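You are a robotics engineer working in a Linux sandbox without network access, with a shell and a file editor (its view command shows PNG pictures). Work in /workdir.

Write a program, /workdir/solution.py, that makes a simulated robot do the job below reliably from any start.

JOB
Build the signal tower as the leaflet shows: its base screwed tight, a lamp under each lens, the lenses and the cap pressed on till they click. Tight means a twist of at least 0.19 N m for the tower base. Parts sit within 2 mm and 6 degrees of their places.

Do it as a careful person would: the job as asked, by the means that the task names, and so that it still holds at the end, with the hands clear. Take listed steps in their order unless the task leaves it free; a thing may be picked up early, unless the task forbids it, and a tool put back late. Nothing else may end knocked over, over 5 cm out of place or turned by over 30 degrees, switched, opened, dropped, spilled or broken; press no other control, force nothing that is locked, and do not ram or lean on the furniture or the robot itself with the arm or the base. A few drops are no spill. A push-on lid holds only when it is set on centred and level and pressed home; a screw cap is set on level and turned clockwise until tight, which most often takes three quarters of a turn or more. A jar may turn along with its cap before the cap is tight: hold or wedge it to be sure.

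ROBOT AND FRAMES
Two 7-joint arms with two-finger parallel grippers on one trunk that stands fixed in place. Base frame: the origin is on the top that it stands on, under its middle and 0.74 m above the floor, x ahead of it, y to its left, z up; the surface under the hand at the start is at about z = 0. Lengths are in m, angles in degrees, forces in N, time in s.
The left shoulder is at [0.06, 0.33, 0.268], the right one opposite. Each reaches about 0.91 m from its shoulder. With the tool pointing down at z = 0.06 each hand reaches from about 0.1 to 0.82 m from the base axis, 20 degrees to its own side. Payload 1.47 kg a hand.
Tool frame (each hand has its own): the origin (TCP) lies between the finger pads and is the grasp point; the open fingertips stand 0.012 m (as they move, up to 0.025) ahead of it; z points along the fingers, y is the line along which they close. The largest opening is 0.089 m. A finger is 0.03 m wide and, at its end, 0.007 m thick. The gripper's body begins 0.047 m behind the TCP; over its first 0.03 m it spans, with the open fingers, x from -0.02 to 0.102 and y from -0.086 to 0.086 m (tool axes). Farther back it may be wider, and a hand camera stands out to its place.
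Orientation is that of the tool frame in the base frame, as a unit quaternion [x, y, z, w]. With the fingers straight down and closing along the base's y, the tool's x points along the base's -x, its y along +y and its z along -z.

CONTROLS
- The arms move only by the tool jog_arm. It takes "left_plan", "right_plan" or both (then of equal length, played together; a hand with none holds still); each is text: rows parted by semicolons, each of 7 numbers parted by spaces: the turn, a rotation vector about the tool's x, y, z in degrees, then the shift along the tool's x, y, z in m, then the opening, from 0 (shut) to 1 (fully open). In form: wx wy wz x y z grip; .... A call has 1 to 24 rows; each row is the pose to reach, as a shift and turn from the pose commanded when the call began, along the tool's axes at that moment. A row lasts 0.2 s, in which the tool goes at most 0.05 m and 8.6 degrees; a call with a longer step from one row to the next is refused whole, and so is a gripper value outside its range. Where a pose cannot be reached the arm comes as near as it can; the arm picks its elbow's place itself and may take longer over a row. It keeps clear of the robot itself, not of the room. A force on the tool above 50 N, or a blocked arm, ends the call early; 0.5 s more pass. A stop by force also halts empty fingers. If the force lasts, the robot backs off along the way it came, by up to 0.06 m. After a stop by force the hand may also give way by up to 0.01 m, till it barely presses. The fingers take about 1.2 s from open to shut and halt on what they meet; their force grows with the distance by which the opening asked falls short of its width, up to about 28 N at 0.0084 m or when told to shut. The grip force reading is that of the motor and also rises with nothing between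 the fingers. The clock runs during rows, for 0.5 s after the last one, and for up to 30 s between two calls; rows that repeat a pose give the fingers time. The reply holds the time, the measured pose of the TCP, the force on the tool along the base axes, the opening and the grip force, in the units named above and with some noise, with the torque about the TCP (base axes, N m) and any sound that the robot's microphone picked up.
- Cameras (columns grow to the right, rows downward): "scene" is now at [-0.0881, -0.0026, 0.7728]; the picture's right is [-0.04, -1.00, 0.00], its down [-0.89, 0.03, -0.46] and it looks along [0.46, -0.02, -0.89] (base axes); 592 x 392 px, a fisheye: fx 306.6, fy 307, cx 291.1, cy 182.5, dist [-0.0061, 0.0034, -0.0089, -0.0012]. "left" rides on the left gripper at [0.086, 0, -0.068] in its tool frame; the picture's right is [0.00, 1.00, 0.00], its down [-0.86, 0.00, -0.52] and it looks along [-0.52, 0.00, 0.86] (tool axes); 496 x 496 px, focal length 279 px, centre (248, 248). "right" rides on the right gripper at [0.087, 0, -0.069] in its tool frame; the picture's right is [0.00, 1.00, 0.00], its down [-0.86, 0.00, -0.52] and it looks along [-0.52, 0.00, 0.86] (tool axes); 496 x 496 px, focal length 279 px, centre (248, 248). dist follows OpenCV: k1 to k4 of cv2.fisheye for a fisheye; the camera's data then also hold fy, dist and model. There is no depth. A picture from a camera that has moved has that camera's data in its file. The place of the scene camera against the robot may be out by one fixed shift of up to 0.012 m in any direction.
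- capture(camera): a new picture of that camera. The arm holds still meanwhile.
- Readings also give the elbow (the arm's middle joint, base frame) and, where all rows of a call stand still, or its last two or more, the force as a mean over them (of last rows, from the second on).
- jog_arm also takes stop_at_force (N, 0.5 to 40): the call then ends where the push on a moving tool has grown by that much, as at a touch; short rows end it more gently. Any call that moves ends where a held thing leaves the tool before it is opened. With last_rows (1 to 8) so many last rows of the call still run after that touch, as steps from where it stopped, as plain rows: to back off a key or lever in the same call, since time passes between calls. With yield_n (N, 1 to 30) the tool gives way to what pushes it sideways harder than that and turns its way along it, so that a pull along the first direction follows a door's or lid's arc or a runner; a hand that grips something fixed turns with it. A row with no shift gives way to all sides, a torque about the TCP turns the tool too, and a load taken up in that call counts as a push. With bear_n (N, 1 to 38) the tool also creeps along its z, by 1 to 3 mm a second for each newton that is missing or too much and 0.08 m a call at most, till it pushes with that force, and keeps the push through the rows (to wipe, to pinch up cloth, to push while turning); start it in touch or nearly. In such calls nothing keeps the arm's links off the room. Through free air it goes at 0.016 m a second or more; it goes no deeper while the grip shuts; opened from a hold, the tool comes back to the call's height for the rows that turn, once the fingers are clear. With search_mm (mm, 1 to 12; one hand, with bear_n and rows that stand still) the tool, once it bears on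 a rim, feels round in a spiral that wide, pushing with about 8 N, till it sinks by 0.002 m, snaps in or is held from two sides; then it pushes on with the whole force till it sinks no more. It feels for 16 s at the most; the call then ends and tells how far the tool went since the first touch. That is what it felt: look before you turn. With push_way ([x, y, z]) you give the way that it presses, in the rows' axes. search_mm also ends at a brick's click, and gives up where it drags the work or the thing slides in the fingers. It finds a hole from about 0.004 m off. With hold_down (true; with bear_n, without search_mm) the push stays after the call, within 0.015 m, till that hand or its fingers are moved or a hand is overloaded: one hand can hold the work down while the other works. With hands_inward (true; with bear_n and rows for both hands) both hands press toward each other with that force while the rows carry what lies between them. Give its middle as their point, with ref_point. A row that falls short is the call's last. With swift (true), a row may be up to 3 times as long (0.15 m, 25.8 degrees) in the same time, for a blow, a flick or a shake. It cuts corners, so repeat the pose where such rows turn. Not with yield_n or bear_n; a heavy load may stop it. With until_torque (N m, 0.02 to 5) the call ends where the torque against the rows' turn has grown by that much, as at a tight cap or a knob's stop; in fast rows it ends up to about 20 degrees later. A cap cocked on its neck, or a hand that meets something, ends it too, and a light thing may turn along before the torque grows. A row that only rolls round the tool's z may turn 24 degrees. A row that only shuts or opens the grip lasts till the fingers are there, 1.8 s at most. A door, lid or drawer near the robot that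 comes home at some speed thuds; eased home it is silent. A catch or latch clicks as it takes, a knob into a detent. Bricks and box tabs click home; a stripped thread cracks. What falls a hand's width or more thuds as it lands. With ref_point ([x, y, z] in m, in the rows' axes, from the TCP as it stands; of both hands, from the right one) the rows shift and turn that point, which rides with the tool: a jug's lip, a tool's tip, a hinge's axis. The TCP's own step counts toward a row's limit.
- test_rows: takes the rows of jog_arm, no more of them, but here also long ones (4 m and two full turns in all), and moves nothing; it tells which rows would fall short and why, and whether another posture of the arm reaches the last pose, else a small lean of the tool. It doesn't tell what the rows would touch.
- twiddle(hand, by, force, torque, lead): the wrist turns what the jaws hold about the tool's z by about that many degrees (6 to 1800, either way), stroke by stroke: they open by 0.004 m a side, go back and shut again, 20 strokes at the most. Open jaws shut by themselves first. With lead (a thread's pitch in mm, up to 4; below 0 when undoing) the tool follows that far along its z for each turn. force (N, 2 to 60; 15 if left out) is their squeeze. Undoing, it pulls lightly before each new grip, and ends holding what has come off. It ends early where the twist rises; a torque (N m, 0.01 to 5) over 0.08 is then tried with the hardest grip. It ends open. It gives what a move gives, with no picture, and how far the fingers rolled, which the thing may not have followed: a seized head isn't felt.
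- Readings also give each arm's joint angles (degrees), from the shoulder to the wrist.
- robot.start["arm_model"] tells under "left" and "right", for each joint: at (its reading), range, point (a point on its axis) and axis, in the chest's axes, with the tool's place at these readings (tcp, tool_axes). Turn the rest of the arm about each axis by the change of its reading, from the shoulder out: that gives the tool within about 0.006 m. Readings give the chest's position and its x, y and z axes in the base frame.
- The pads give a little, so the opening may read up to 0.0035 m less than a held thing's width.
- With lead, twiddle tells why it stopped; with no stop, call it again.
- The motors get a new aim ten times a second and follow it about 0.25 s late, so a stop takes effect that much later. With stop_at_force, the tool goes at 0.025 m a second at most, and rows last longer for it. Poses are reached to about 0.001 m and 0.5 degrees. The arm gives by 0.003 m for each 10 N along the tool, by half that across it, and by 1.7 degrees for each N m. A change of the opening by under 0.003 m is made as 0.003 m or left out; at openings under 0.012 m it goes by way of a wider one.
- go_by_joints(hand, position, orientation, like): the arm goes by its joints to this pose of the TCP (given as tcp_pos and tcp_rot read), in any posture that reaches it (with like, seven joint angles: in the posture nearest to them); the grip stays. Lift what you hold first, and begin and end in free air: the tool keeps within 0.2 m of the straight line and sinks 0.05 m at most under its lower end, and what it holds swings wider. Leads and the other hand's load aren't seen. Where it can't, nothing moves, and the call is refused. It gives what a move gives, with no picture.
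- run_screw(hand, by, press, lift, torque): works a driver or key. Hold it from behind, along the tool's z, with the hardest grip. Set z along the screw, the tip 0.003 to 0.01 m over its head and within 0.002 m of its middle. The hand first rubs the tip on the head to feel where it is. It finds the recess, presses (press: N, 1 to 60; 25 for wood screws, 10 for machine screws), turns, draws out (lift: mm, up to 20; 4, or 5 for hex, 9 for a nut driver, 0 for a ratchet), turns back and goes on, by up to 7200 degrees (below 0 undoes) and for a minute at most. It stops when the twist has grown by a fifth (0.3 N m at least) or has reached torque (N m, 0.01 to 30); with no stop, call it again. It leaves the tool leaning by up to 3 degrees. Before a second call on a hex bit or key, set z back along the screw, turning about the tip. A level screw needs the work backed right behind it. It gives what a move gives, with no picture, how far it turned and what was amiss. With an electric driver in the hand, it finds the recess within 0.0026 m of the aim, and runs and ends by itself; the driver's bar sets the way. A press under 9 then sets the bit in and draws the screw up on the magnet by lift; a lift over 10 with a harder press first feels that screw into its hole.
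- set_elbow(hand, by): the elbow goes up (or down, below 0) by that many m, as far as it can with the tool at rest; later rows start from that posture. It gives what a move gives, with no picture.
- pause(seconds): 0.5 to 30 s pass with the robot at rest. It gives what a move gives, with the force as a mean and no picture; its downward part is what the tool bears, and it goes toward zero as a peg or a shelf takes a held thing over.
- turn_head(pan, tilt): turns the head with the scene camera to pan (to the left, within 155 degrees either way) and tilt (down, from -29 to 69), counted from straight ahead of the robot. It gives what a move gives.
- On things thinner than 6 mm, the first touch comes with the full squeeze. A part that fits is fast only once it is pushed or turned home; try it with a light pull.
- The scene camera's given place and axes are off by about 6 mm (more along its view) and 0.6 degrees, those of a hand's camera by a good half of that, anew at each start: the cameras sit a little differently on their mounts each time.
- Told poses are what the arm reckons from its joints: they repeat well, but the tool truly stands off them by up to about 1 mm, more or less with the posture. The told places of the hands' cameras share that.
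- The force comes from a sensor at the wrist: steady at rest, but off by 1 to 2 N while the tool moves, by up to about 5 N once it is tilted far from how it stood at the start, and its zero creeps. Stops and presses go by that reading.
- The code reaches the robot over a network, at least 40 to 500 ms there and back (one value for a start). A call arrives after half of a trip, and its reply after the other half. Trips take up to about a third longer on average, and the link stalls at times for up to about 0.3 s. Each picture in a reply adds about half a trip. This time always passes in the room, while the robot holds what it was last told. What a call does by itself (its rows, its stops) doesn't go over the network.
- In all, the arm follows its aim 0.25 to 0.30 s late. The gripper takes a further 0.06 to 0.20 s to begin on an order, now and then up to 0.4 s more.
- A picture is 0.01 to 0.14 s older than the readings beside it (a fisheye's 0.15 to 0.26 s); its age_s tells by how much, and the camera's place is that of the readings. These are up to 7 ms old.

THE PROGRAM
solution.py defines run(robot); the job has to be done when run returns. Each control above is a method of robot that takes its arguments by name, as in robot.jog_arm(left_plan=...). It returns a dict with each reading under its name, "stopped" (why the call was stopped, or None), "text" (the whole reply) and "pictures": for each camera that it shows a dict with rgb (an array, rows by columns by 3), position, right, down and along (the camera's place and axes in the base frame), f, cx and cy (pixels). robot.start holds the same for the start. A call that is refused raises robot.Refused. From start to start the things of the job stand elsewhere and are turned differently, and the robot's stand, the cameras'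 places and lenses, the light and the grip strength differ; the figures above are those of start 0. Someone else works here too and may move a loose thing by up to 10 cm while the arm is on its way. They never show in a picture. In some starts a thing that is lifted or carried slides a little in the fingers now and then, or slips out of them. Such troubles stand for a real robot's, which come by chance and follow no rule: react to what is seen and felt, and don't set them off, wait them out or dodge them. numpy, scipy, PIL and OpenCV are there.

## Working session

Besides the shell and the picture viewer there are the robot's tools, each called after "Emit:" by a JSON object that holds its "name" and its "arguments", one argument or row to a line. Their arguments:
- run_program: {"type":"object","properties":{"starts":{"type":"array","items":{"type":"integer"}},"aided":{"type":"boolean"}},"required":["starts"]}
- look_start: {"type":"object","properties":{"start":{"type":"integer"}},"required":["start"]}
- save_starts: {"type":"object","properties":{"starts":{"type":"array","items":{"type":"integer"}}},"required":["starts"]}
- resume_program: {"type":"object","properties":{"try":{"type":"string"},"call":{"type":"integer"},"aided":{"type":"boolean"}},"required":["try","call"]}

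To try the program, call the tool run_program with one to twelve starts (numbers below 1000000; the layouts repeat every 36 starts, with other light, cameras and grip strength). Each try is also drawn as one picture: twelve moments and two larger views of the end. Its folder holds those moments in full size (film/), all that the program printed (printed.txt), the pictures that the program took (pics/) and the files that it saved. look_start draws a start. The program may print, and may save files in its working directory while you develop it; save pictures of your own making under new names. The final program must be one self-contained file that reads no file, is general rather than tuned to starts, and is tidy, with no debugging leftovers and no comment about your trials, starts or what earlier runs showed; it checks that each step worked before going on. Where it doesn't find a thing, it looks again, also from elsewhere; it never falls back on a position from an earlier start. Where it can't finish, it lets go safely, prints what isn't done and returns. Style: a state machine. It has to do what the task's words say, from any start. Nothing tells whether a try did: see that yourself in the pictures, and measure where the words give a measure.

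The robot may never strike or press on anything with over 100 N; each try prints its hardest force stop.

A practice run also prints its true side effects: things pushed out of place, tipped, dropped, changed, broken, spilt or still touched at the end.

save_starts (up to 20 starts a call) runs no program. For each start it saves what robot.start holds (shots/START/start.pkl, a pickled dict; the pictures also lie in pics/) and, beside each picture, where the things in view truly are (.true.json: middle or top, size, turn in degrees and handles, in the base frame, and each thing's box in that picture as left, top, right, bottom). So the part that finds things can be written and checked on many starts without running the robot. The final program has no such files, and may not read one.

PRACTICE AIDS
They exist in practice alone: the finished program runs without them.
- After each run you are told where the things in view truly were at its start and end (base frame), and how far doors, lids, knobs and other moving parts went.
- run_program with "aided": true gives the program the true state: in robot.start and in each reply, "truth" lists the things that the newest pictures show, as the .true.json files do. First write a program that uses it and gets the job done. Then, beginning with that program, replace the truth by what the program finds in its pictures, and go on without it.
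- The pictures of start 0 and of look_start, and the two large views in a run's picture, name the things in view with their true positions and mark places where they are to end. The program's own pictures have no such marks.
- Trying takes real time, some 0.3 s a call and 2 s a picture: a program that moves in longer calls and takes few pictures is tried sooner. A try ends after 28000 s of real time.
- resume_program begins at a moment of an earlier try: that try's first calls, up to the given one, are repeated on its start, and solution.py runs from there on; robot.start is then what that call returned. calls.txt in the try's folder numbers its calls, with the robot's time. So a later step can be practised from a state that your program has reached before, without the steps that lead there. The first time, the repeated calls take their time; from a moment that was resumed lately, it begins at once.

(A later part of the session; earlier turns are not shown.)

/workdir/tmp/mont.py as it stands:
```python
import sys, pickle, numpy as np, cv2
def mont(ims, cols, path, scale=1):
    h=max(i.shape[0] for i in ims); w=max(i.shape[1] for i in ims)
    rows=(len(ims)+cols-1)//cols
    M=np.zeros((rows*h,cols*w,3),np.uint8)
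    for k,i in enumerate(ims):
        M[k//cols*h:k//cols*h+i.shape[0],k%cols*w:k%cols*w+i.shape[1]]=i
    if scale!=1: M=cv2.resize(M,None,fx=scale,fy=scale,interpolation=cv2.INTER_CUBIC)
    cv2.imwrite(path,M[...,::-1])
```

View /workdir/tmp/sc0.png

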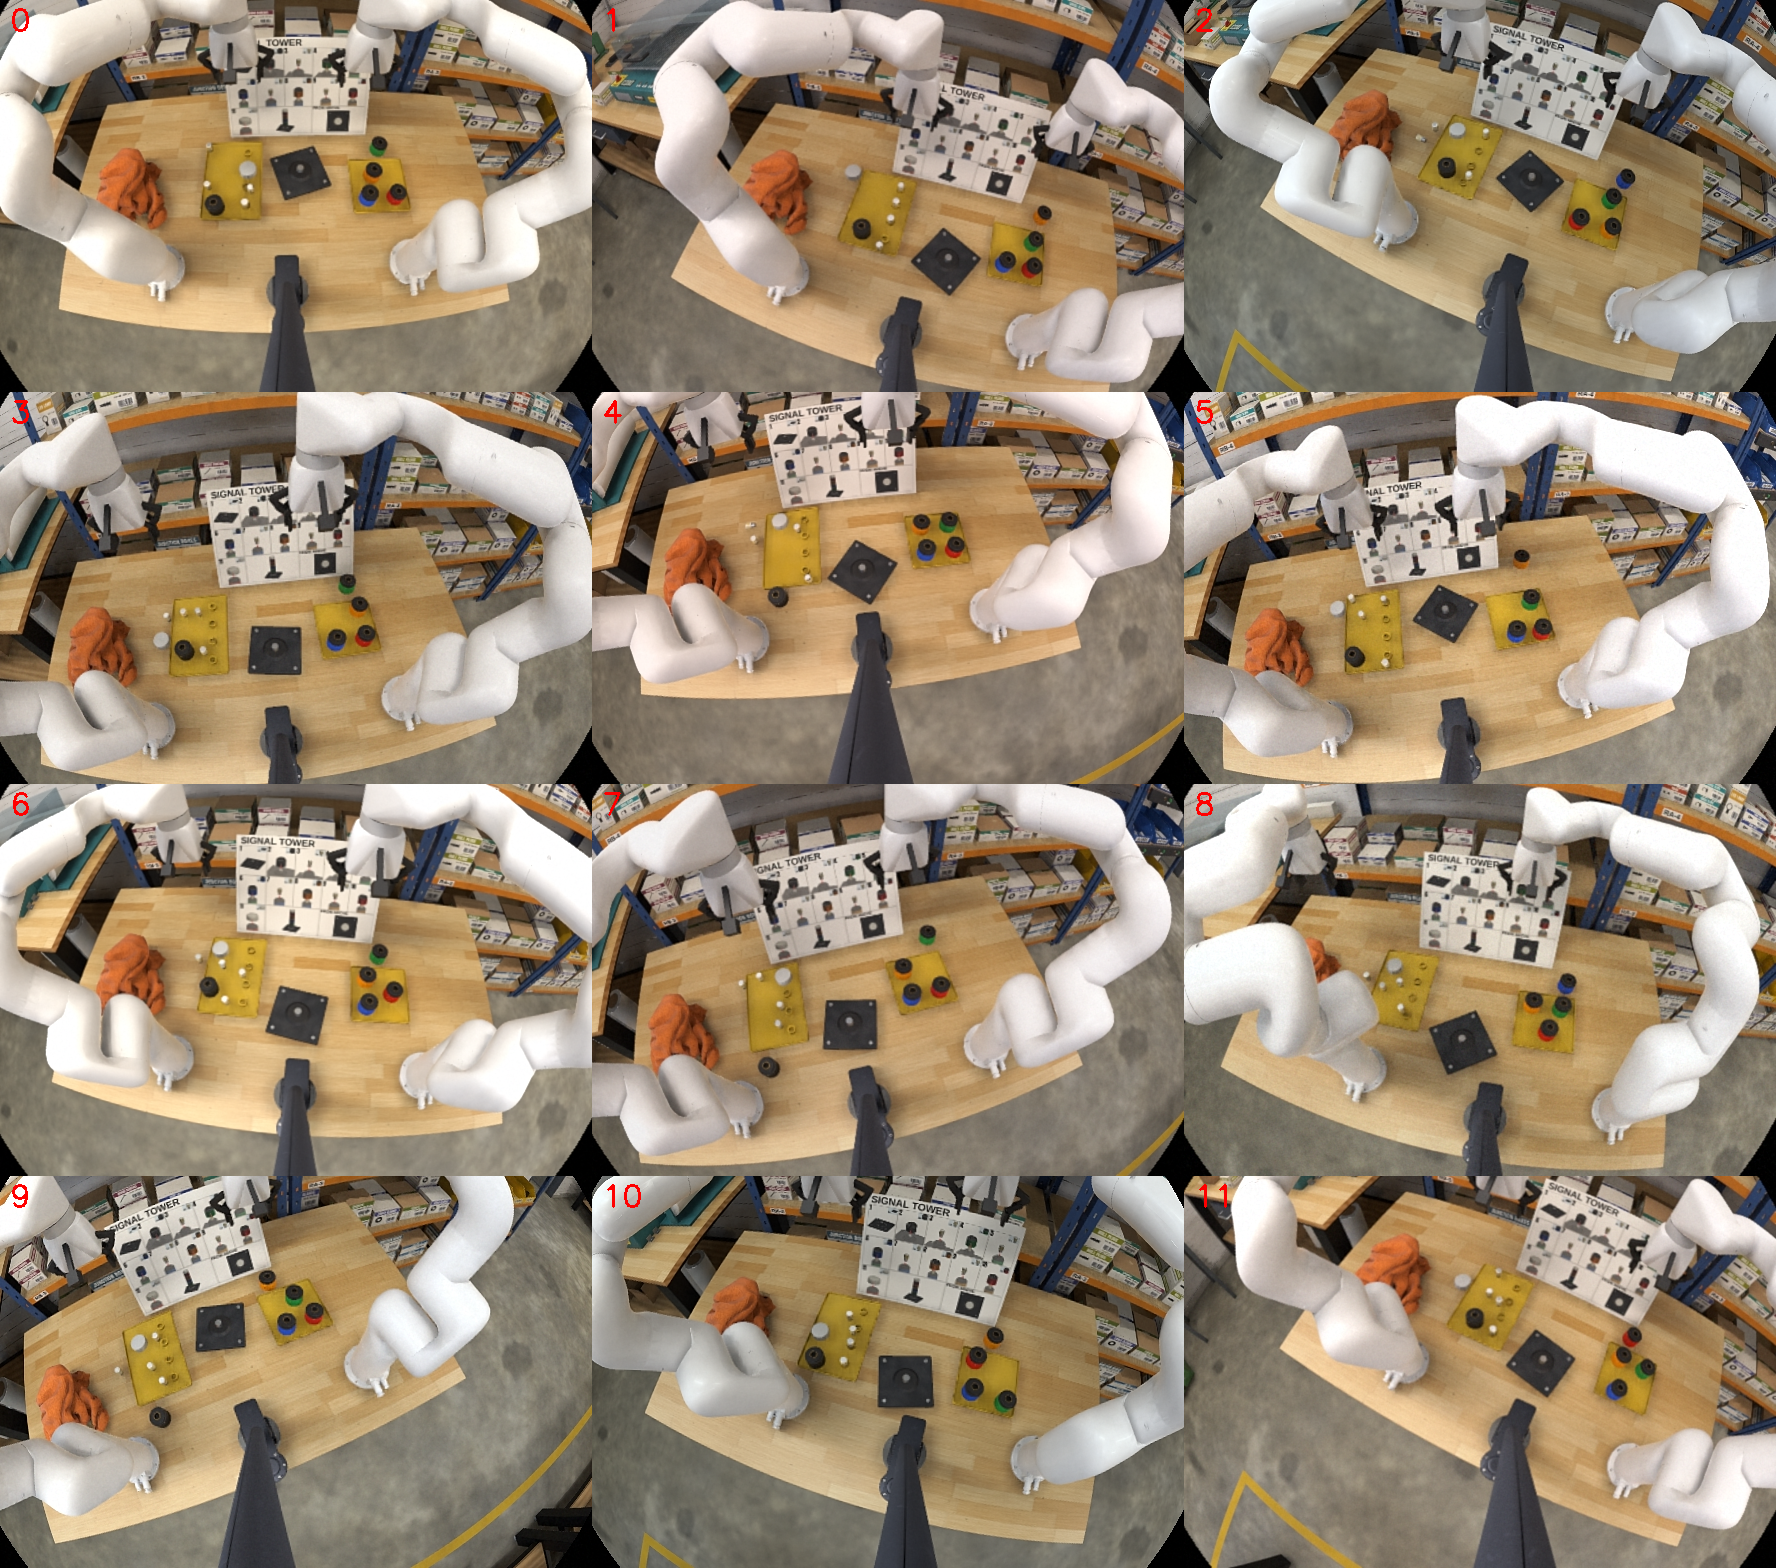

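```bash
cd /workdir; cat > tmp/tab.py <<'E'
import json
def truth(s):
    T={}
    for c in ['scene','left','right']:
        for t in json.load(open(f'/workdir/shots/{s}/pics/000_{c}.true.json'))['things']:
            T[(t['name'],tuple(t['centre']))]=t
    return list(T.values())
if __name__=='__main__':
  for s in range(36):
    o=[]
    for t in truth(s):
        n=t['name']
        if 'box' in n or 'tray' in n: continue
        sh={'weighted tower foot':'F','plug-in lamp':'l','tower base':'B','tower cap':'C','signal tower leaflet':'LF'}.get(n,n[:3])
        c=[round(v*1000) for v in t['centre']]
        o.append(f"{sh}{c[0]},{c[1]},{c[2]}"+(f"*T{t['tilt']}y{t['yaw']}" if t['tilt'] else '')+(f"y{t['yaw']:.0f}" if sh=='LF' else ''))
    print(s,' '.join(o))
E
python3 tmp/tab.py
python3 -c "
import sys; sys.path.insert(0,'tmp')
from mont import *
import json
from tab import truth
ims=[]
for s in range(36):
    p=pickle.load(open(f'shots/{s}/start.pkl','rb'))['pictures']['scene']
    t=[t for t in json.load(open(f'shots/{s}/pics/000_scene.true.json'))['things'] if 'leaflet' in t['name']][0]
    l,tp,r,b=t['box']
    im=cv2.resize(p['rgb'][max(tp,0):b,max(l,0):r],(320,240),interpolation=cv2.INTER_CUBIC)
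    cv2.putText(im,str(s),(10,30),0,1,(255,0,0),2)
    ims.append(im)
mont(ims,6,'tmp/lf.png')
"
```

```text
0 F337,-44,17 l237,108,20 l279,94,20 l421,224,20 l293,216,20 B233,191,24 gre414,-286,22 blu250,-229,26 ora321,-251,26 red250,-311,26 C344,105,16 LF564,-45,133y-90
1 F222,-68,17 l208,115,20 l349,108,20 l405,108,20 B242,175,24 gre332,-311,26 blu250,-229,26 ora431,-339,22 red250,-311,26 C423,265,10 LF561,-60,133y-90
2 F317,37,17 l322,384,9*T90y-10.0 l254,198,20 l372,362,16 l405,208,20 B254,265,24 gre344,-201,26 blu428,-234,22 ora256,-217,26 red248,-123,26 C387,294,14 LF560,74,133y-90
3 F250,-13,17 l383,198,20 l385,243,20 l260,180,20 l377,297,16 B266,236,24 gre430,-251,22 blu250,-179,26 ora343,-265,26 red250,-261,26 C306,311,10 LF569,-73,133y-90
4 F217,1,17 l369,177,20 l206,147,20 l353,313,16 l413,334,9*T90y-1.0 B166,235,20 gre332,-261,26 blu250,-179,26 ora332,-179,26 red250,-261,26 C408,235,14 LF558,20,133y-90
5 F343,-16,17 l209,161,20 l364,227,20 l426,261,20 l405,158,20 B238,249,24 gre332,-261,26 blu243,-196,26 ora483,-275,22 red235,-267,26 C405,311,10 LF570,11,133y-90
6 F215,8,17 l232,204,20 l319,170,20 l360,310,16 l343,232,20 B268,257,24 gre415,-221,22 blu250,-179,26 ora332,-179,26 red291,-254,26 C399,251,14 LF564,2,133y-91
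7 F216,0,17 l254,188,20 l308,177,20 l407,292,16 l415,233,20 B143,232,20 gre431,-286,22 blu250,-179,26 ora332,-179,26 red250,-261,26 C403,162,16 LF561,-10,133y-90
8 F192,92,17 l327,303,20 l247,274,20 l303,349,20 l330,413,16 B227,417,20 gre332,-161,26 blu415,-175,22 ora332,-79,26 red256,-127,26 C384,342,14 LF569,79,133y-91
9 F326,-9,17 l316,314,16 l231,187,20 l368,175,20 l286,210,20 B142,226,20 gre326,-235,26 blu250,-179,26 ora408,-186,22 red250,-261,26 C378,234,14 LF561,-10,133y-90
10 F183,43,17 l187,208,20 l243,208,20 l281,214,20 l323,238,20 B177,286,24 gre190,-221,26 blu200,-129,26 ora366,-167,22 red290,-125,26 C259,304,14 LF511,40,133y-90
11 F219,4,17 l342,219,20 l328,182,20 l421,226,20 B248,218,24 gre333,-283,26 blu235,-216,26 ora332,-201,26 red414,-218,22 C350,310,10 LF565,-22,133y-91
12 F341,-108,17 l248,84,20 l313,58,20 l317,156,20 l429,76,20 B232,151,24 gre317,-310,26 blu242,-284,26 ora405,-309,22 red250,-361,26 C392,214,10 LF561,-110,133y-90
13 F200,53,17 l209,239,20 l277,360,16 l256,217,20 l254,291,20 B167,304,24 gre355,-158,22 blu195,-139,26 ora282,-129,26 red200,-211,26 C318,258,14
14 F291,10,17 l397,309,16 l425,223,20 l294,219,20 l319,157,20 B155,227,20 gre332,-261,26 blu250,-179,26 ora332,-179,26 red412,-208,22 C366,236,14 LF569,-26,133y-91
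15 F318,-15,17 l418,205,20 l335,172,20 l297,313,16 l405,158,20 B230,228,24 gre330,-250,26 blu235,-266,26 ora405,-181,22 red419,-252,22 C326,240,14 LF562,-47,133y-90
16 F212,7,17 l258,160,20 l425,201,20 l428,168,20 l412,238,20 B224,251,24 gre420,-277,22 blu250,-179,26 ora332,-179,26 red250,-261,26 C308,230,14 LF566,5,133y-89
17 F281,-118,17 l237,58,20 l293,58,20 l327,71,20 l405,58,20 B241,220,20 gre332,-361,26 blu250,-279,26 ora417,-324,22 red250,-361,26 C393,149,14 LF561,-110,133y-90
18 F212,7,17 l332,311,16 l412,237,20 l349,158,20 l418,315,16 B239,253,24 gre261,-269,26 blu250,-179,26 ora332,-179,26 red430,-286,22 C324,206,14 LF561,-10,133y-90Traceback (most recent call last):
  File "/workdir/tmp/tab.py", line 16, in <module>
    o.append(f"{sh}{c[0]},{c[1]},{c[2]}"+(f"*T{t['tilt']}y{t['yaw']}" if t['tilt'] else '')+(f"y{t['yaw']:.0f}" if sh=='LF' else ''))
                                                                         ~^^^^^^^^
KeyError: 'tilt'
Traceback (most recent call last):
  File "<string>", line 9, in <module>
    t=[t for t in json.load(open(f'shots/{s}/pics/000_scene.true.json'))['things'] if 'leaflet' in t['name']][0]
      ~~~~~~~~~~~~~~~~~~~~~~~~~~~~~~~~~~~~~~~~~~~~~~~~~~~~~~~~~~~~~~~~~~~~~~~~~~~~~~~~~~~~~~~~~~~~~~~~~~~~~~~^^^
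IndexError: list index out of range
```

View /workdir/tmp/lf.png

```text
The path /workdir/tmp/lf.png does not exist. Please provide a valid path.
```

```bash
cd /workdir; sed -i "s/if t\['tilt'\] else/if t.get('tilt') else/" tmp/tab.py; python3 tmp/tab.py | tail -17
python3 -c "
import sys; sys.path.insert(0,'tmp')
from mont import *
import json
from tab import truth
ims=[]
for s in range(36):
    for t in truth(s):
        if 'tilt' not in t: print(s,t)
    p=pickle.load(open(f'shots/{s}/start.pkl','rb'))['pictures']['scene']
    t=[t for t in json.load(open(f'shots/{s}/pics/000_scene.true.json'))['things'] if 'leaflet' in t['name']]
    if not t: continue
    l,tp,r,b=t[0]['box']
    im=cv2.resize(p['rgb'][max(tp,0):b,max(l,0):r],(320,240),interpolation=cv2.INTER_CUBIC)
    cv2.putText(im,str(s),(10,30),0,1,(255,0,0),2)
    ims.append(im)
mont(ims,6,'tmp/lf.png')
"
```

```text
19 F295,-12,17 l431,257,20 l208,148,20 l371,164,20 B219,317,20 gre332,-261,26 blu250,-179,26 ora418,-215,22 red250,-261,26 C369,256,14 LF561,-10,133y-90 ora273,519,40
20 F278,5,17 l312,199,20 l350,309,16 l415,295,16 B253,229,24 gre416,-215,22 blu250,-179,26 ora332,-179,26 red296,-274,26 C405,219,14 LF561,-10,133y-90
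21 F191,7,17 l261,160,20 l312,307,16 l365,293,16 l209,190,20 B266,236,24 gre332,-261,26 blu313,-172,26 ora417,-207,22 red250,-261,26 C401,195,14 LF571,74,133y-90
22 F343,-24,17 l389,331,9*T90y-169.0 l274,166,20 l352,184,20 l398,188,20 B149,209,20 gre310,-273,26 blu416,-207,22 ora243,-173,26 red235,-269,26 C338,248,14 LF561,-10,133y-90
23 F306,95,17 l378,407,16 l430,292,20 l426,257,20 l252,289,20 B266,336,24 gre329,-168,26 blu419,-158,22 ora328,-86,26 red236,-145,26 C417,354,14 LF561,90,133y-90 ora273,619,40
24 F347,-13,17 l235,195,20 l310,195,20 l376,171,20 l414,200,20 B228,338,20 gre315,-248,26 blu416,-203,22 ora332,-179,26 red234,-171,26 C366,236,14 LF561,-10,133y-90
25 F180,49,17 l275,198,20 l307,270,20 l236,362,16 l298,345,16 B193,277,24 gre369,-152,22 blu248,-124,26 ora287,-222,26 red187,-212,26 C366,305,14 LF511,40,133y-90
26 F247,11,17 l394,178,20 l288,307,16 l303,178,20 l430,192,20 B236,247,24 gre332,-261,26 blu250,-179,26 ora431,-260,22 red250,-261,26 C366,236,14 LF566,5,133y-89
27 F262,10,17 l375,311,16 l286,178,20 l302,294,16 l413,197,20 B141,222,20 gre418,-206,22 blu252,-288,26 ora327,-190,26 red334,-276,26 C345,234,14 LF565,-25,133y-90
28 F279,34,17 l258,361,16 l308,344,16 l246,228,20 l352,233,20 B174,276,24 gre282,-211,26 blu200,-129,26 ora377,-230,22 red274,-137,26 C340,289,14 LF512,34,133y-89
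29 F347,-19,17 l389,314,16 l300,269,20 l374,179,20 l208,194,20 B225,314,20 gre407,-228,22 blu250,-179,26 ora332,-179,26 red304,-268,26 C366,236,14 LF561,-10,133y-90
30 F191,-29,17 l260,149,20 l328,217,20 l304,309,16 l399,314,16 B183,330,20 gre332,-261,26 blu250,-179,26 ora409,-178,22 red401,-280,22 C417,215,14 LF561,-10,133y-90
31 F223,-19,17 l329,315,16 l245,194,20 l256,156,20 l378,187,20 B155,242,20 gre415,-214,22 blu250,-179,26 ora330,-235,26 red250,-261,26 C356,249,14 LF561,-10,133y-90
32 F336,-3,17 l350,329,9*T90y-22.0 l272,148,20 l418,270,20 l291,191,20 B278,252,24 gre332,-261,26 blu250,-179,26 ora332,-179,26 red410,-243,22 C366,236,14 LF561,8,133y-91
33 F231,-5,17 l253,185,20 l334,309,16 l208,190,20 l317,240,20 B266,236,24 gre330,-251,26 blu250,-179,26 ora332,-179,26 red250,-261,26 C418,233,14 LF561,-10,133y-90
34 F236,93,17 l305,329,20 l293,258,20 l431,392,16 l332,247,20 B246,324,24 gre332,-161,26 blu250,-79,26 ora319,-71,26 red250,-161,26 C366,336,14 LF564,76,133y-91
35 F223,-13,17 l369,163,20 l273,159,20 l408,329,9*T90y-169.0 l405,158,20 B149,210,20 gre408,-225,22 blu334,-249,26 ora332,-179,26 red250,-261,26 C325,225,14 LF561,-10,133y-90
19 {'name': 'orange work t-shirt', 'centre': [0.273, 0.519, 0.04], 'corners': [[0.14, 0.595, 0.013], [0.194, 0.388, 0.007], [0.386, 0.465, 0.006], [0.335, 0.602, 0.054]], 'top_z': 0.121, 'own_corners': [[0.151, 0.522, 0.002], [0.282, 0.531, 0.002], [0.175, 0.406, 0.009], [0.187, 0.583, 0.001]], 'lies_open': 0.14, 'neck': [0.388, 0.493, 0.005]}
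23 {'name': 'orange work t-shirt', 'centre': [0.273, 0.619, 0.04], 'corners': [[0.14, 0.695, 0.013], [0.194, 0.488, 0.007], [0.386, 0.565, 0.006], [0.335, 0.702, 0.054]], 'top_z': 0.121, 'own_corners': [[0.151, 0.622, 0.002], [0.282, 0.631, 0.002], [0.175, 0.506, 0.009], [0.188, 0.683, 0.001]], 'lies_open': 0.14, 'neck': [0.388, 0.593, 0.005]}
```

View /workdir/tmp/lf.png

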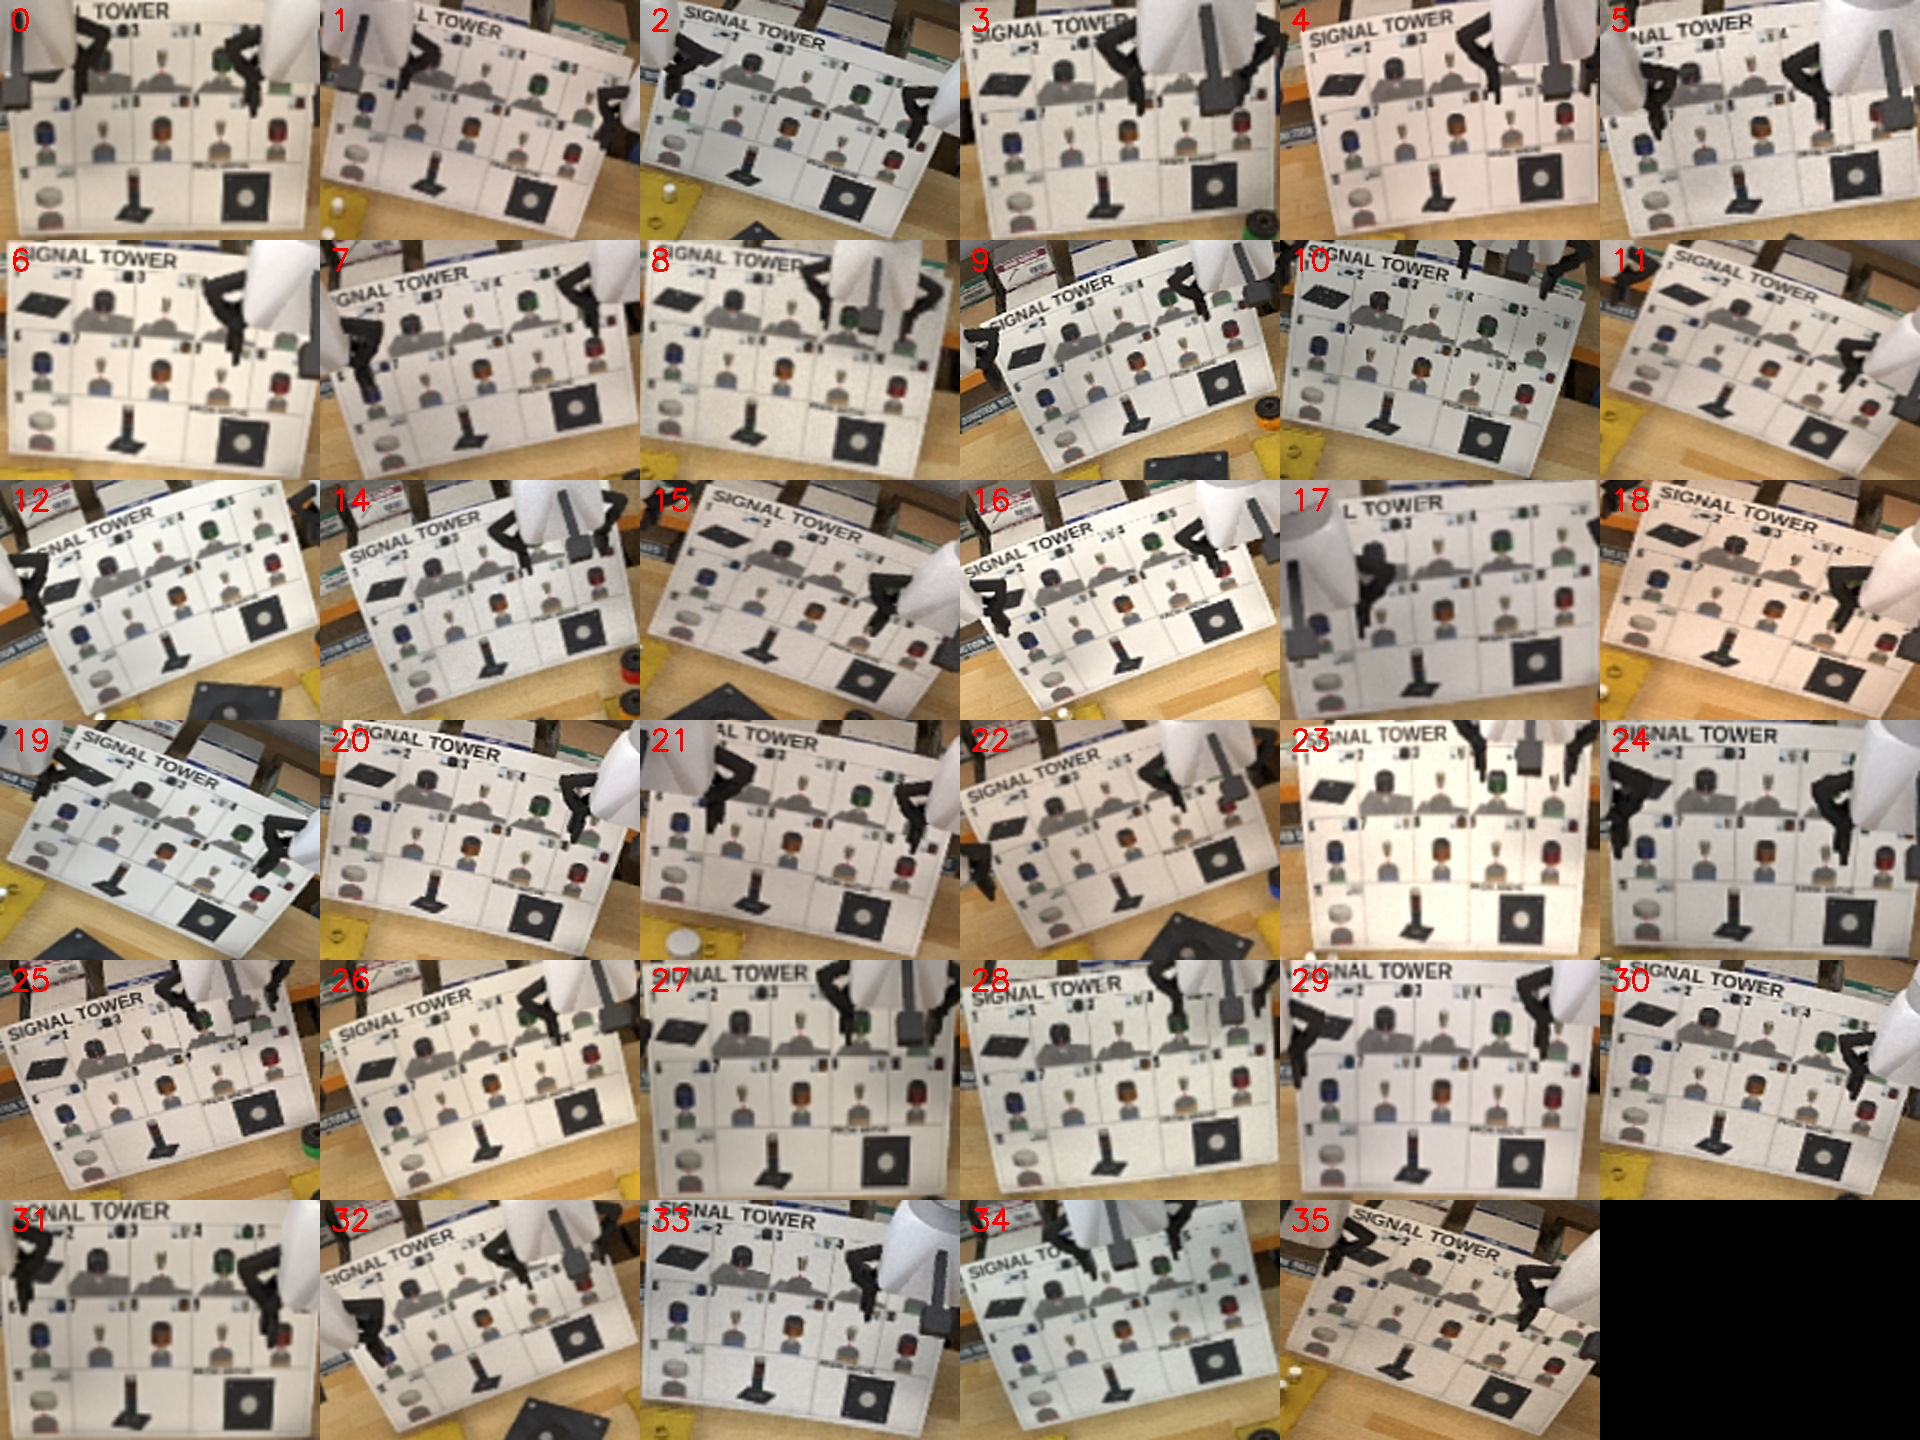

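```bash
cd /workdir; cat > tmp/lib0.py <<'E'
import numpy as np, cv2, pickle
from scipy.spatial.transform import Rotation as Rot

def down(yaw=0.0, pitch=0.0, roll=0.0):
    R0 = np.diag([-1.0, 1.0, -1.0])
    return Rot.from_euler('z', yaw, degrees=True).as_matrix() @ Rot.from_euler('y', pitch, degrees=True).as_matrix() @ Rot.from_euler('x', roll, degrees=True).as_matrix() @ R0

class Bot:
    def __init__(s, robot):
        s.r = robot; s.last = robot.start; s.grip = {'left':1.0,'right':1.0}; s.n=0
    def pose(s, h):
        return np.array(s.last[h+'_tcp_pos']), Rot.from_quat(s.last[h+'_tcp_rot']).as_matrix()
    def call(s, name, show=False, **k):
        s.last = getattr(s.r, name)(**k)
        if show: print('>>', name, {a:b for a,b in k.items() if 'plan' not in a}, '\n', s.last['text'], list(s.last.get('pictures',{})))
        return s.last
    def brief(s, h, tag=''):
        l=s.last
        print(tag, 't',l['time_s'],'p',l[h+'_tcp_pos'],'F',l[h+'_ft_force'],'T',l[h+'_wrist_torque'],'gap',l[h+'_finger_gap'],l[h+'_gripper_force'],'stop',l['stopped'], [x for x in l['text'].split('\n') if not x.startswith(('left_','right_','chest','head','time_s'))])
    def move(s, h, p=None, R=None, grip=None, step=0.04, astep=8.0, hold=0, **k):
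        p0, R0 = s.pose(h)
        p = p0 if p is None else np.array(p, float); R = R0 if R is None else R
        if grip is not None: s.grip[h]=grip
        while True:
            p0, R0 = s.pose(h)
            d = R0.T @ (p-p0); w = Rot.from_matrix(R0.T @ R).as_rotvec(degrees=True)
            n = max(1, int(np.ceil(max(np.linalg.norm(d)/step, np.linalg.norm(w)/astep))))
            m = min(n, 24-hold)
            rows = [np.r_[w*(i+1)/n, d*(i+1)/n, s.grip[h]] for i in range(m)]
            if m==n: rows += [rows[-1]]*hold
            s.call('jog_arm', **{h+'_plan': ';'.join(' '.join('%.5f'%v for v in r) for r in rows)}, **k)
            if m==n or s.last['stopped']: return s.last
    def shot(s, cam, name):
        r = s.call('capture', camera=cam)
        p = r['pictures'][cam]
        cv2.imwrite(name+'.png', p['rgb'][...,::-1])
        pickle.dump(dict(pic=p, truth=r.get('truth'), reply={k:v for k,v in r.items() if k not in ('pictures',)}), open(name+'.pkl','wb'))
        return p
    def aim(s, h, target, dist, R):
        cam = np.array([0.086,0,-0.068]); al=np.array([-0.52,0,0.86]); al/=np.linalg.norm(al)
        return np.array(target) - R@(cam+al*dist)
E
cat tmp/lib0.py > solution.py; cat >> solution.py <<'E'
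def run(robot):
    b = Bot(robot)
    T = robot.start['truth']
    print(type(T), T if not isinstance(T,list) else T[:2])
    b.move('left', [0.30,0.12,0.27], show=True)
    b.move('right', [0.30,-0.35,0.27], show=True)
    R = down(0,-20)
    for i,(y,z) in enumerate([(0.07,0.19),(-0.05,0.19),(-0.15,0.19),(-0.15,0.09),(-0.05,0.09),(0.07,0.09)]):
        x = 0.564+(z-0.133)*0.193/0.265
        b.move('left', b.aim('left',[x,y,z],0.19,R), R); b.brief('left')
        b.shot('left', f'x_leaf{i}')
    b.move('left', [0.3,0,0.2], down())
    R=down()
    for n,t in [('foot',[0.337,-0.044,0.02]),('base',[0.233,0.191,0.03]),('cap',[0.344,0.105,0.02]),('lamp',[0.293,0.216,0.02])]:
        b.move('left', b.aim('left',t,0.17,R), R); b.brief('left')
        b.shot('left','x_'+n)
    b.move('left', [0.3,0.2,0.2], down())
    for n,t in [('lens',[0.321,-0.251,0.03]),('lens2',[0.25,-0.27,0.03])]:
        b.move('right', b.aim('right',t,0.17,R), R); b.brief('right')
        b.shot('right','x_'+n)
    b.call('capture',camera='scene',show=True)
E
```

```text
(no output)
```

Emit:
{"name": "run_program", "arguments": {
  "starts": [0],
  "aided": true
}}

```text
start 0: the program crashed; ended at 7 s after 4 calls; force stops 0; side effects: none; picture: runs/003_start0/film.png
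truly, at the start (base frame, m): weighted tower foot middle [0.337, -0.044, 0.017], turned -162.0 degrees; plug-in lamp middle [0.237, 0.108, 0.02], turned -90.0 degrees; plug-in lamp middle [0.279, 0.094, 0.02], turned -110.0 degrees; plug-in lamp middle [0.421, 0.224, 0.02], turned 151.0 degrees; plug-in lamp middle [0.293, 0.216, 0.02], turned 57.0 degrees; tower base middle [0.233, 0.191, 0.024], turned -155.0 degrees; green lens middle [0.414, -0.286, 0.022], turned 57.0 degrees; blue lens middle [0.25, -0.229, 0.026], turned 90.0 degrees; orange lens middle [0.321, -0.251, 0.026], turned 10.0 degrees; red lens middle [0.25, -0.311, 0.026], turned 90.0 degrees; tower cap middle [0.344, 0.105, 0.016], turned -103.0 degrees; signal tower leaflet middle [0.564, -0.045, 0.133], turned -90.0 degrees; box of wood screws middle [0.733, 0.076, 0.17], turned -91.0 degrees; lamp tray middle [0.321, 0.15, 0.007], turned -90.0 degrees; lens tray middle [0.291, -0.27, 0.006], turned -90.0 degrees; box of terminals middle [0.748, -0.219, 0.215], turned -90.0 degrees
truly, at the end (base frame, m): weighted tower foot middle [0.337, -0.044, 0.017], turned -162.0 degrees; plug-in lamp middle [0.237, 0.108, 0.02], turned -90.0 degrees; plug-in lamp middle [0.279, 0.094, 0.02], turned -110.0 degrees; plug-in lamp middle [0.421, 0.224, 0.02], turned 151.0 degrees; plug-in lamp middle [0.293, 0.216, 0.02], turned 57.0 degrees; tower base middle [0.233, 0.191, 0.024], turned -155.0 degrees; green lens middle [0.414, -0.286, 0.022], turned 57.0 degrees; blue lens middle [0.25, -0.229, 0.026], turned 90.0 degrees; orange lens middle [0.321, -0.251, 0.026], turned 10.0 degrees; red lens middle [0.25, -0.311, 0.026], turned 90.0 degrees; tower cap middle [0.344, 0.105, 0.016], turned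 -103.0 degrees; signal tower leaflet middle [0.564, -0.045, 0.133], turned -90.0 degrees; box of crimp lugs middle [0.738, -0.065, 0.2], turned -91.0 degrees; box of wood screws middle [0.817, 0.075, 0.23], turned -91.0 degrees; box of terminals middle [0.748, 0.215, 0.165], turned -89.0 degrees; lens tray middle [0.291, -0.27, 0.006], turned -90.0 degrees
_pos: [0.3003, 0.1199, 0.2695]
left_tcp_rot: [0.0, 1.0, 0.0, 0.001]
left_ft_force: [0.1, -0.2, -0.1]
left_wrist_torque: [0.02, 0.01, 0.01]
left_finger_gap: 0.0888
left_gripper_force: 0.1
left_joint angles: [30.7, -31.7, 8.6, 138.8, 4.6, 72.6, -143.3]
left_elbow: [-0.0379, 0.3787, 0.545]
right_tcp_pos: [0.4251, -0.1833, 0.2815]
right_tcp_rot: [-0.001, 1.0, 0.0, 0.0]
right_ft_force: [0.0, 0.1, 0.1]
right_wrist_torque: [-0.01, -0.01, 0.0]
right_finger_gap: 0.0888
right_gripper_force: 0.0
right_joint angles: [81.6, -27.5, -49.8, 124.0, -21.4, 75.6, -139.3]
right_elbow: [0.0841, -0.44, 0.5439]
left joints allow a turn about the tool's z of: [110.0, -360.0]
chest position: [0.0001, -0.0001, 0.268]
chest axes: [[1.0, 0.0001, 0.0], [-0.0001, 1.0, 0.0], [0.0, 0.0, 1.0]]
head pan, tilt: [-2.0, 62.5] []
>> jog_arm {} 
 time_s: 3.8
left_tcp_pos: [0.2999, 0.1199, 0.2701]
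left_tcp_rot: [0.0, 1.0, 0.0, 0.0]
left_ft_force: [0.2, -0.2, 0.2]
left_wrist_torque: [0.02, 0.03, 0.01]
left_finger_gap: 0.0888
left_gripper_force: 0.1
left_joint angles: [30.8, -31.7, 8.5, 138.7, 4.7, 72.8, -143.3]
left_elbow: [-0.0379, 0.3787, 0.545]
right_tcp_pos: [0.299, -0.3495, 0.2696]
right_tcp_rot: [0.0, 1.0, 0.001, 0.003]
right_ft_force: [0.0, 0.2, 0.0]
right_wrist_torque: [-0.04, 0.0, 0.0]
right_finger_gap: 0.0888
right_gripper_force: 0.1
right_joint angles: [54.7, -67.1, -36.2, 146.3, -33.1, 94.8, -144.5]
right_elbow: [-0.061, -0.555, 0.4209]
right joints allow a turn about the tool's z of: [360.0, -90.0]
chest position: [0.0001, -0.0001, 0.268]
chest axes: [[1.0, -0.0001, 0.0], [0.0001, 1.0, 0.0], [0.0, 0.0, 1.0]]
head pan, tilt: [-2.0, 62.5] []
 t 6.1 p [0.5621, 0.0701, 0.2754] F [-0.1, -1.1, 0.5] T [0.14, -0.01, 0.05] gap 0.0888 0.1 stop None ["left joints allow a turn about the tool's z of: [30.0, -310.0]"]
Traceback (most recent call last):
  File "solution.py", line 51, in run
    b.move('left', b.aim('left',[x,y,z],0.19,R), R); b.brief('left')
    ~~~~~~^^^^^^^^^^^^^^^^^^^^^^^^^^^^^^^^^^^^^^^^^
  File "solution.py", line 21, in move
    p0, R0 = s.pose(h)
             ~~~~~~^^^
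  File "solution.py", line 12, in pose
    return np.array(s.last[h+'_tcp_pos']), Rot.from_quat(s.last[h+'_tcp_rot']).as_matrix()
                    ~~~~~~^^^^^^^^^^^^^^
KeyError: 'left_tcp_pos'
```

Emit:
{"name": "run_program", "arguments": {
  "starts": [0],
  "aided": true
}}

```text
start 0: the program ran to its end; ended at 35 s after 29 calls; force stops 0; side effects: none; picture: runs/004_start0/film.png
truly, at the start (base frame, m): weighted tower foot middle [0.337, -0.044, 0.017], turned -162.0 degrees; plug-in lamp middle [0.237, 0.108, 0.02], turned -90.0 degrees; plug-in lamp middle [0.279, 0.094, 0.02], turned -110.0 degrees; plug-in lamp middle [0.421, 0.224, 0.02], turned 151.0 degrees; plug-in lamp middle [0.293, 0.216, 0.02], turned 57.0 degrees; tower base middle [0.233, 0.191, 0.024], turned -155.0 degrees; green lens middle [0.414, -0.286, 0.022], turned 57.0 degrees; blue lens middle [0.25, -0.229, 0.026], turned 90.0 degrees; orange lens middle [0.321, -0.251, 0.026], turned 10.0 degrees; red lens middle [0.25, -0.311, 0.026], turned 90.0 degrees; tower cap middle [0.344, 0.105, 0.016], turned -103.0 degrees; signal tower leaflet middle [0.564, -0.045, 0.133], turned -90.0 degrees; box of wood screws middle [0.733, 0.076, 0.17], turned -91.0 degrees; lamp tray middle [0.321, 0.15, 0.007], turned -90.0 degrees; lens tray middle [0.291, -0.27, 0.006], turned -90.0 degrees; box of terminals middle [0.748, -0.219, 0.215], turned -90.0 degrees
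truly, at the end (base frame, m): weighted tower foot middle [0.337, -0.044, 0.017], turned -162.0 degrees; plug-in lamp middle [0.237, 0.108, 0.02], turned -90.0 degrees; plug-in lamp middle [0.279, 0.094, 0.02], turned -110.0 degrees; plug-in lamp middle [0.421, 0.224, 0.02], turned 151.0 degrees; plug-in lamp middle [0.293, 0.216, 0.02], turned 57.0 degrees; tower base middle [0.233, 0.191, 0.024], turned -155.0 degrees; green lens middle [0.414, -0.286, 0.022], turned 57.0 degrees; blue lens middle [0.25, -0.229, 0.026], turned 90.0 degrees; orange lens middle [0.321, -0.251, 0.026], turned 10.0 degrees; red lens middle [0.25, -0.311, 0.026], turned 90.0 degrees; tower cap middle [0.344, 0.105, 0.016], turned -103.0 degrees; lens tray middle [0.291, -0.27, 0.006], turned -90.0 degrees; lamp tray middle [0.321, 0.15, 0.007], turned -90.0 degrees; orange work t-shirt middle [0.273, 0.469, 0.04], its own corners (two of the hem, then the upper outer ends) [[0.151, 0.472, 0.002], [0.282, 0.481, 0.002], [0.175, 0.356, 0.009], [0.187, 0.533, 0.001]], the middle of its top edge [0.388, 0.443, 0.005], 14% lying open; signal tower leaflet middle [0.564, -0.045, 0.133], turned -90.0 degrees; box of terminals middle [0.748, 0.215, 0.165], turned -89.0 degrees
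<class 'list'>
 t 6.1 p [0.5618, 0.0704, 0.2748] F [-0.2, -0.8, 0.4] T [0.11, -0.03, 0.03] gap 0.0888 0.1 stop None ["left joints allow a turn about the tool's z of: [30.0, -310.0]"]
 t 8.3 p [0.5615, -0.0507, 0.2752] F [-0.5, 0.0, 0.4] T [-0.03, -0.05, 0.0] gap 0.0888 0.2 stop None ["left joints allow a turn about the tool's z of: [50.0, -340.0]"]
 t 10.3 p [0.5613, -0.1495, 0.2737] F [0.4, -0.7, 0.7] T [0.1, 0.07, 0.03] gap 0.0888 0.0 stop None ["left joints allow a turn about the tool's z of: [50.0, -320.0]"]
 t 12.6 p [0.4879, -0.1501, 0.1753] F [-0.1, -0.4, 0.0] T [0.07, -0.02, 0.01] gap 0.0888 0.1 stop None ["left joints allow a turn about the tool's z of: [70.0, -330.0]"]
 t 14.6 p [0.4894, -0.0498, 0.1744] F [-0.1, -0.3, -0.3] T [0.04, -0.04, 0.01] gap 0.0888 0.1 stop None ["left joints allow a turn about the tool's z of: [60.0, -300.0]"]
 t 16.6 p [0.4888, 0.0696, 0.1757] F [-0.1, -0.3, -0.5] T [0.06, -0.04, 0.03] gap 0.0888 0.0 stop None ["left joints allow a turn about the tool's z of: [40.0, -300.0]"]
 t 20.8 p [0.335, -0.0436, 0.0972] F [-0.4, 0.2, 0.3] T [-0.03, -0.05, 0.02] gap 0.0888 0.1 stop None ["left joints allow a turn about the tool's z of: [50.0, -300.0]"]
 t 23.7 p [0.2317, 0.1911, 0.1056] F [-0.4, -0.2, -0.1] T [0.03, -0.06, 0.0] gap 0.0888 0.0 stop None ["left joints allow a turn about the tool's z of: [80.0, -220.0]"]
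 t 25.9 p [0.3425, 0.1054, 0.0971] F [0.1, 0.6, -0.1] T [-0.09, 0.02, -0.02] gap 0.0888 0.0 stop None ["left joints allow a turn about the tool's z of: [30.0, -320.0]"]
 t 28.1 p [0.2906, 0.2156, 0.0973] F [0.2, -0.3, 0.0] T [0.05, 0.02, 0.01] gap 0.0888 0.0 stop None ["left joints allow a turn about the tool's z of: [70.0, -360.0]"]
 t 32.1 p [0.3191, -0.2517, 0.1074] F [-0.2, -0.1, 0.3] T [0.01, -0.04, 0.01] gap 0.0888 0.1 stop None ["right joints allow a turn about the tool's z of: [360.0, -60.0]"]
 t 33.9 p [0.2485, -0.2695, 0.107] F [0.0, -0.2, 0.3] T [0.02, 0.01, 0.01] gap 0.0888 0.1 stop None ["right joints allow a turn about the tool's z of: [360.0, -60.0]"]
>> capture {'camera': 'scene'} 
 taken ['stopped', 'text', 'taken', 'truth', 'pictures'] ['scene']
```

```bash
cd /workdir; python3 -c "
import sys; sys.path.insert(0,'tmp')
from mont import *
d='runs/004_start0/'
mont([cv2.imread(d+f'x_leaf{i}.png')[::-1,::-1,::-1] for i in [0,1,2,5,4,3]],3,'tmp/a.png',1.3)
mont([cv2.imread(d+f'x_{i}.png')[...,::-1] for i in ['foot','base','cap','lamp','lens','lens2']],3,'tmp/b.png',1.3)
"
```

```text
(no output)
```

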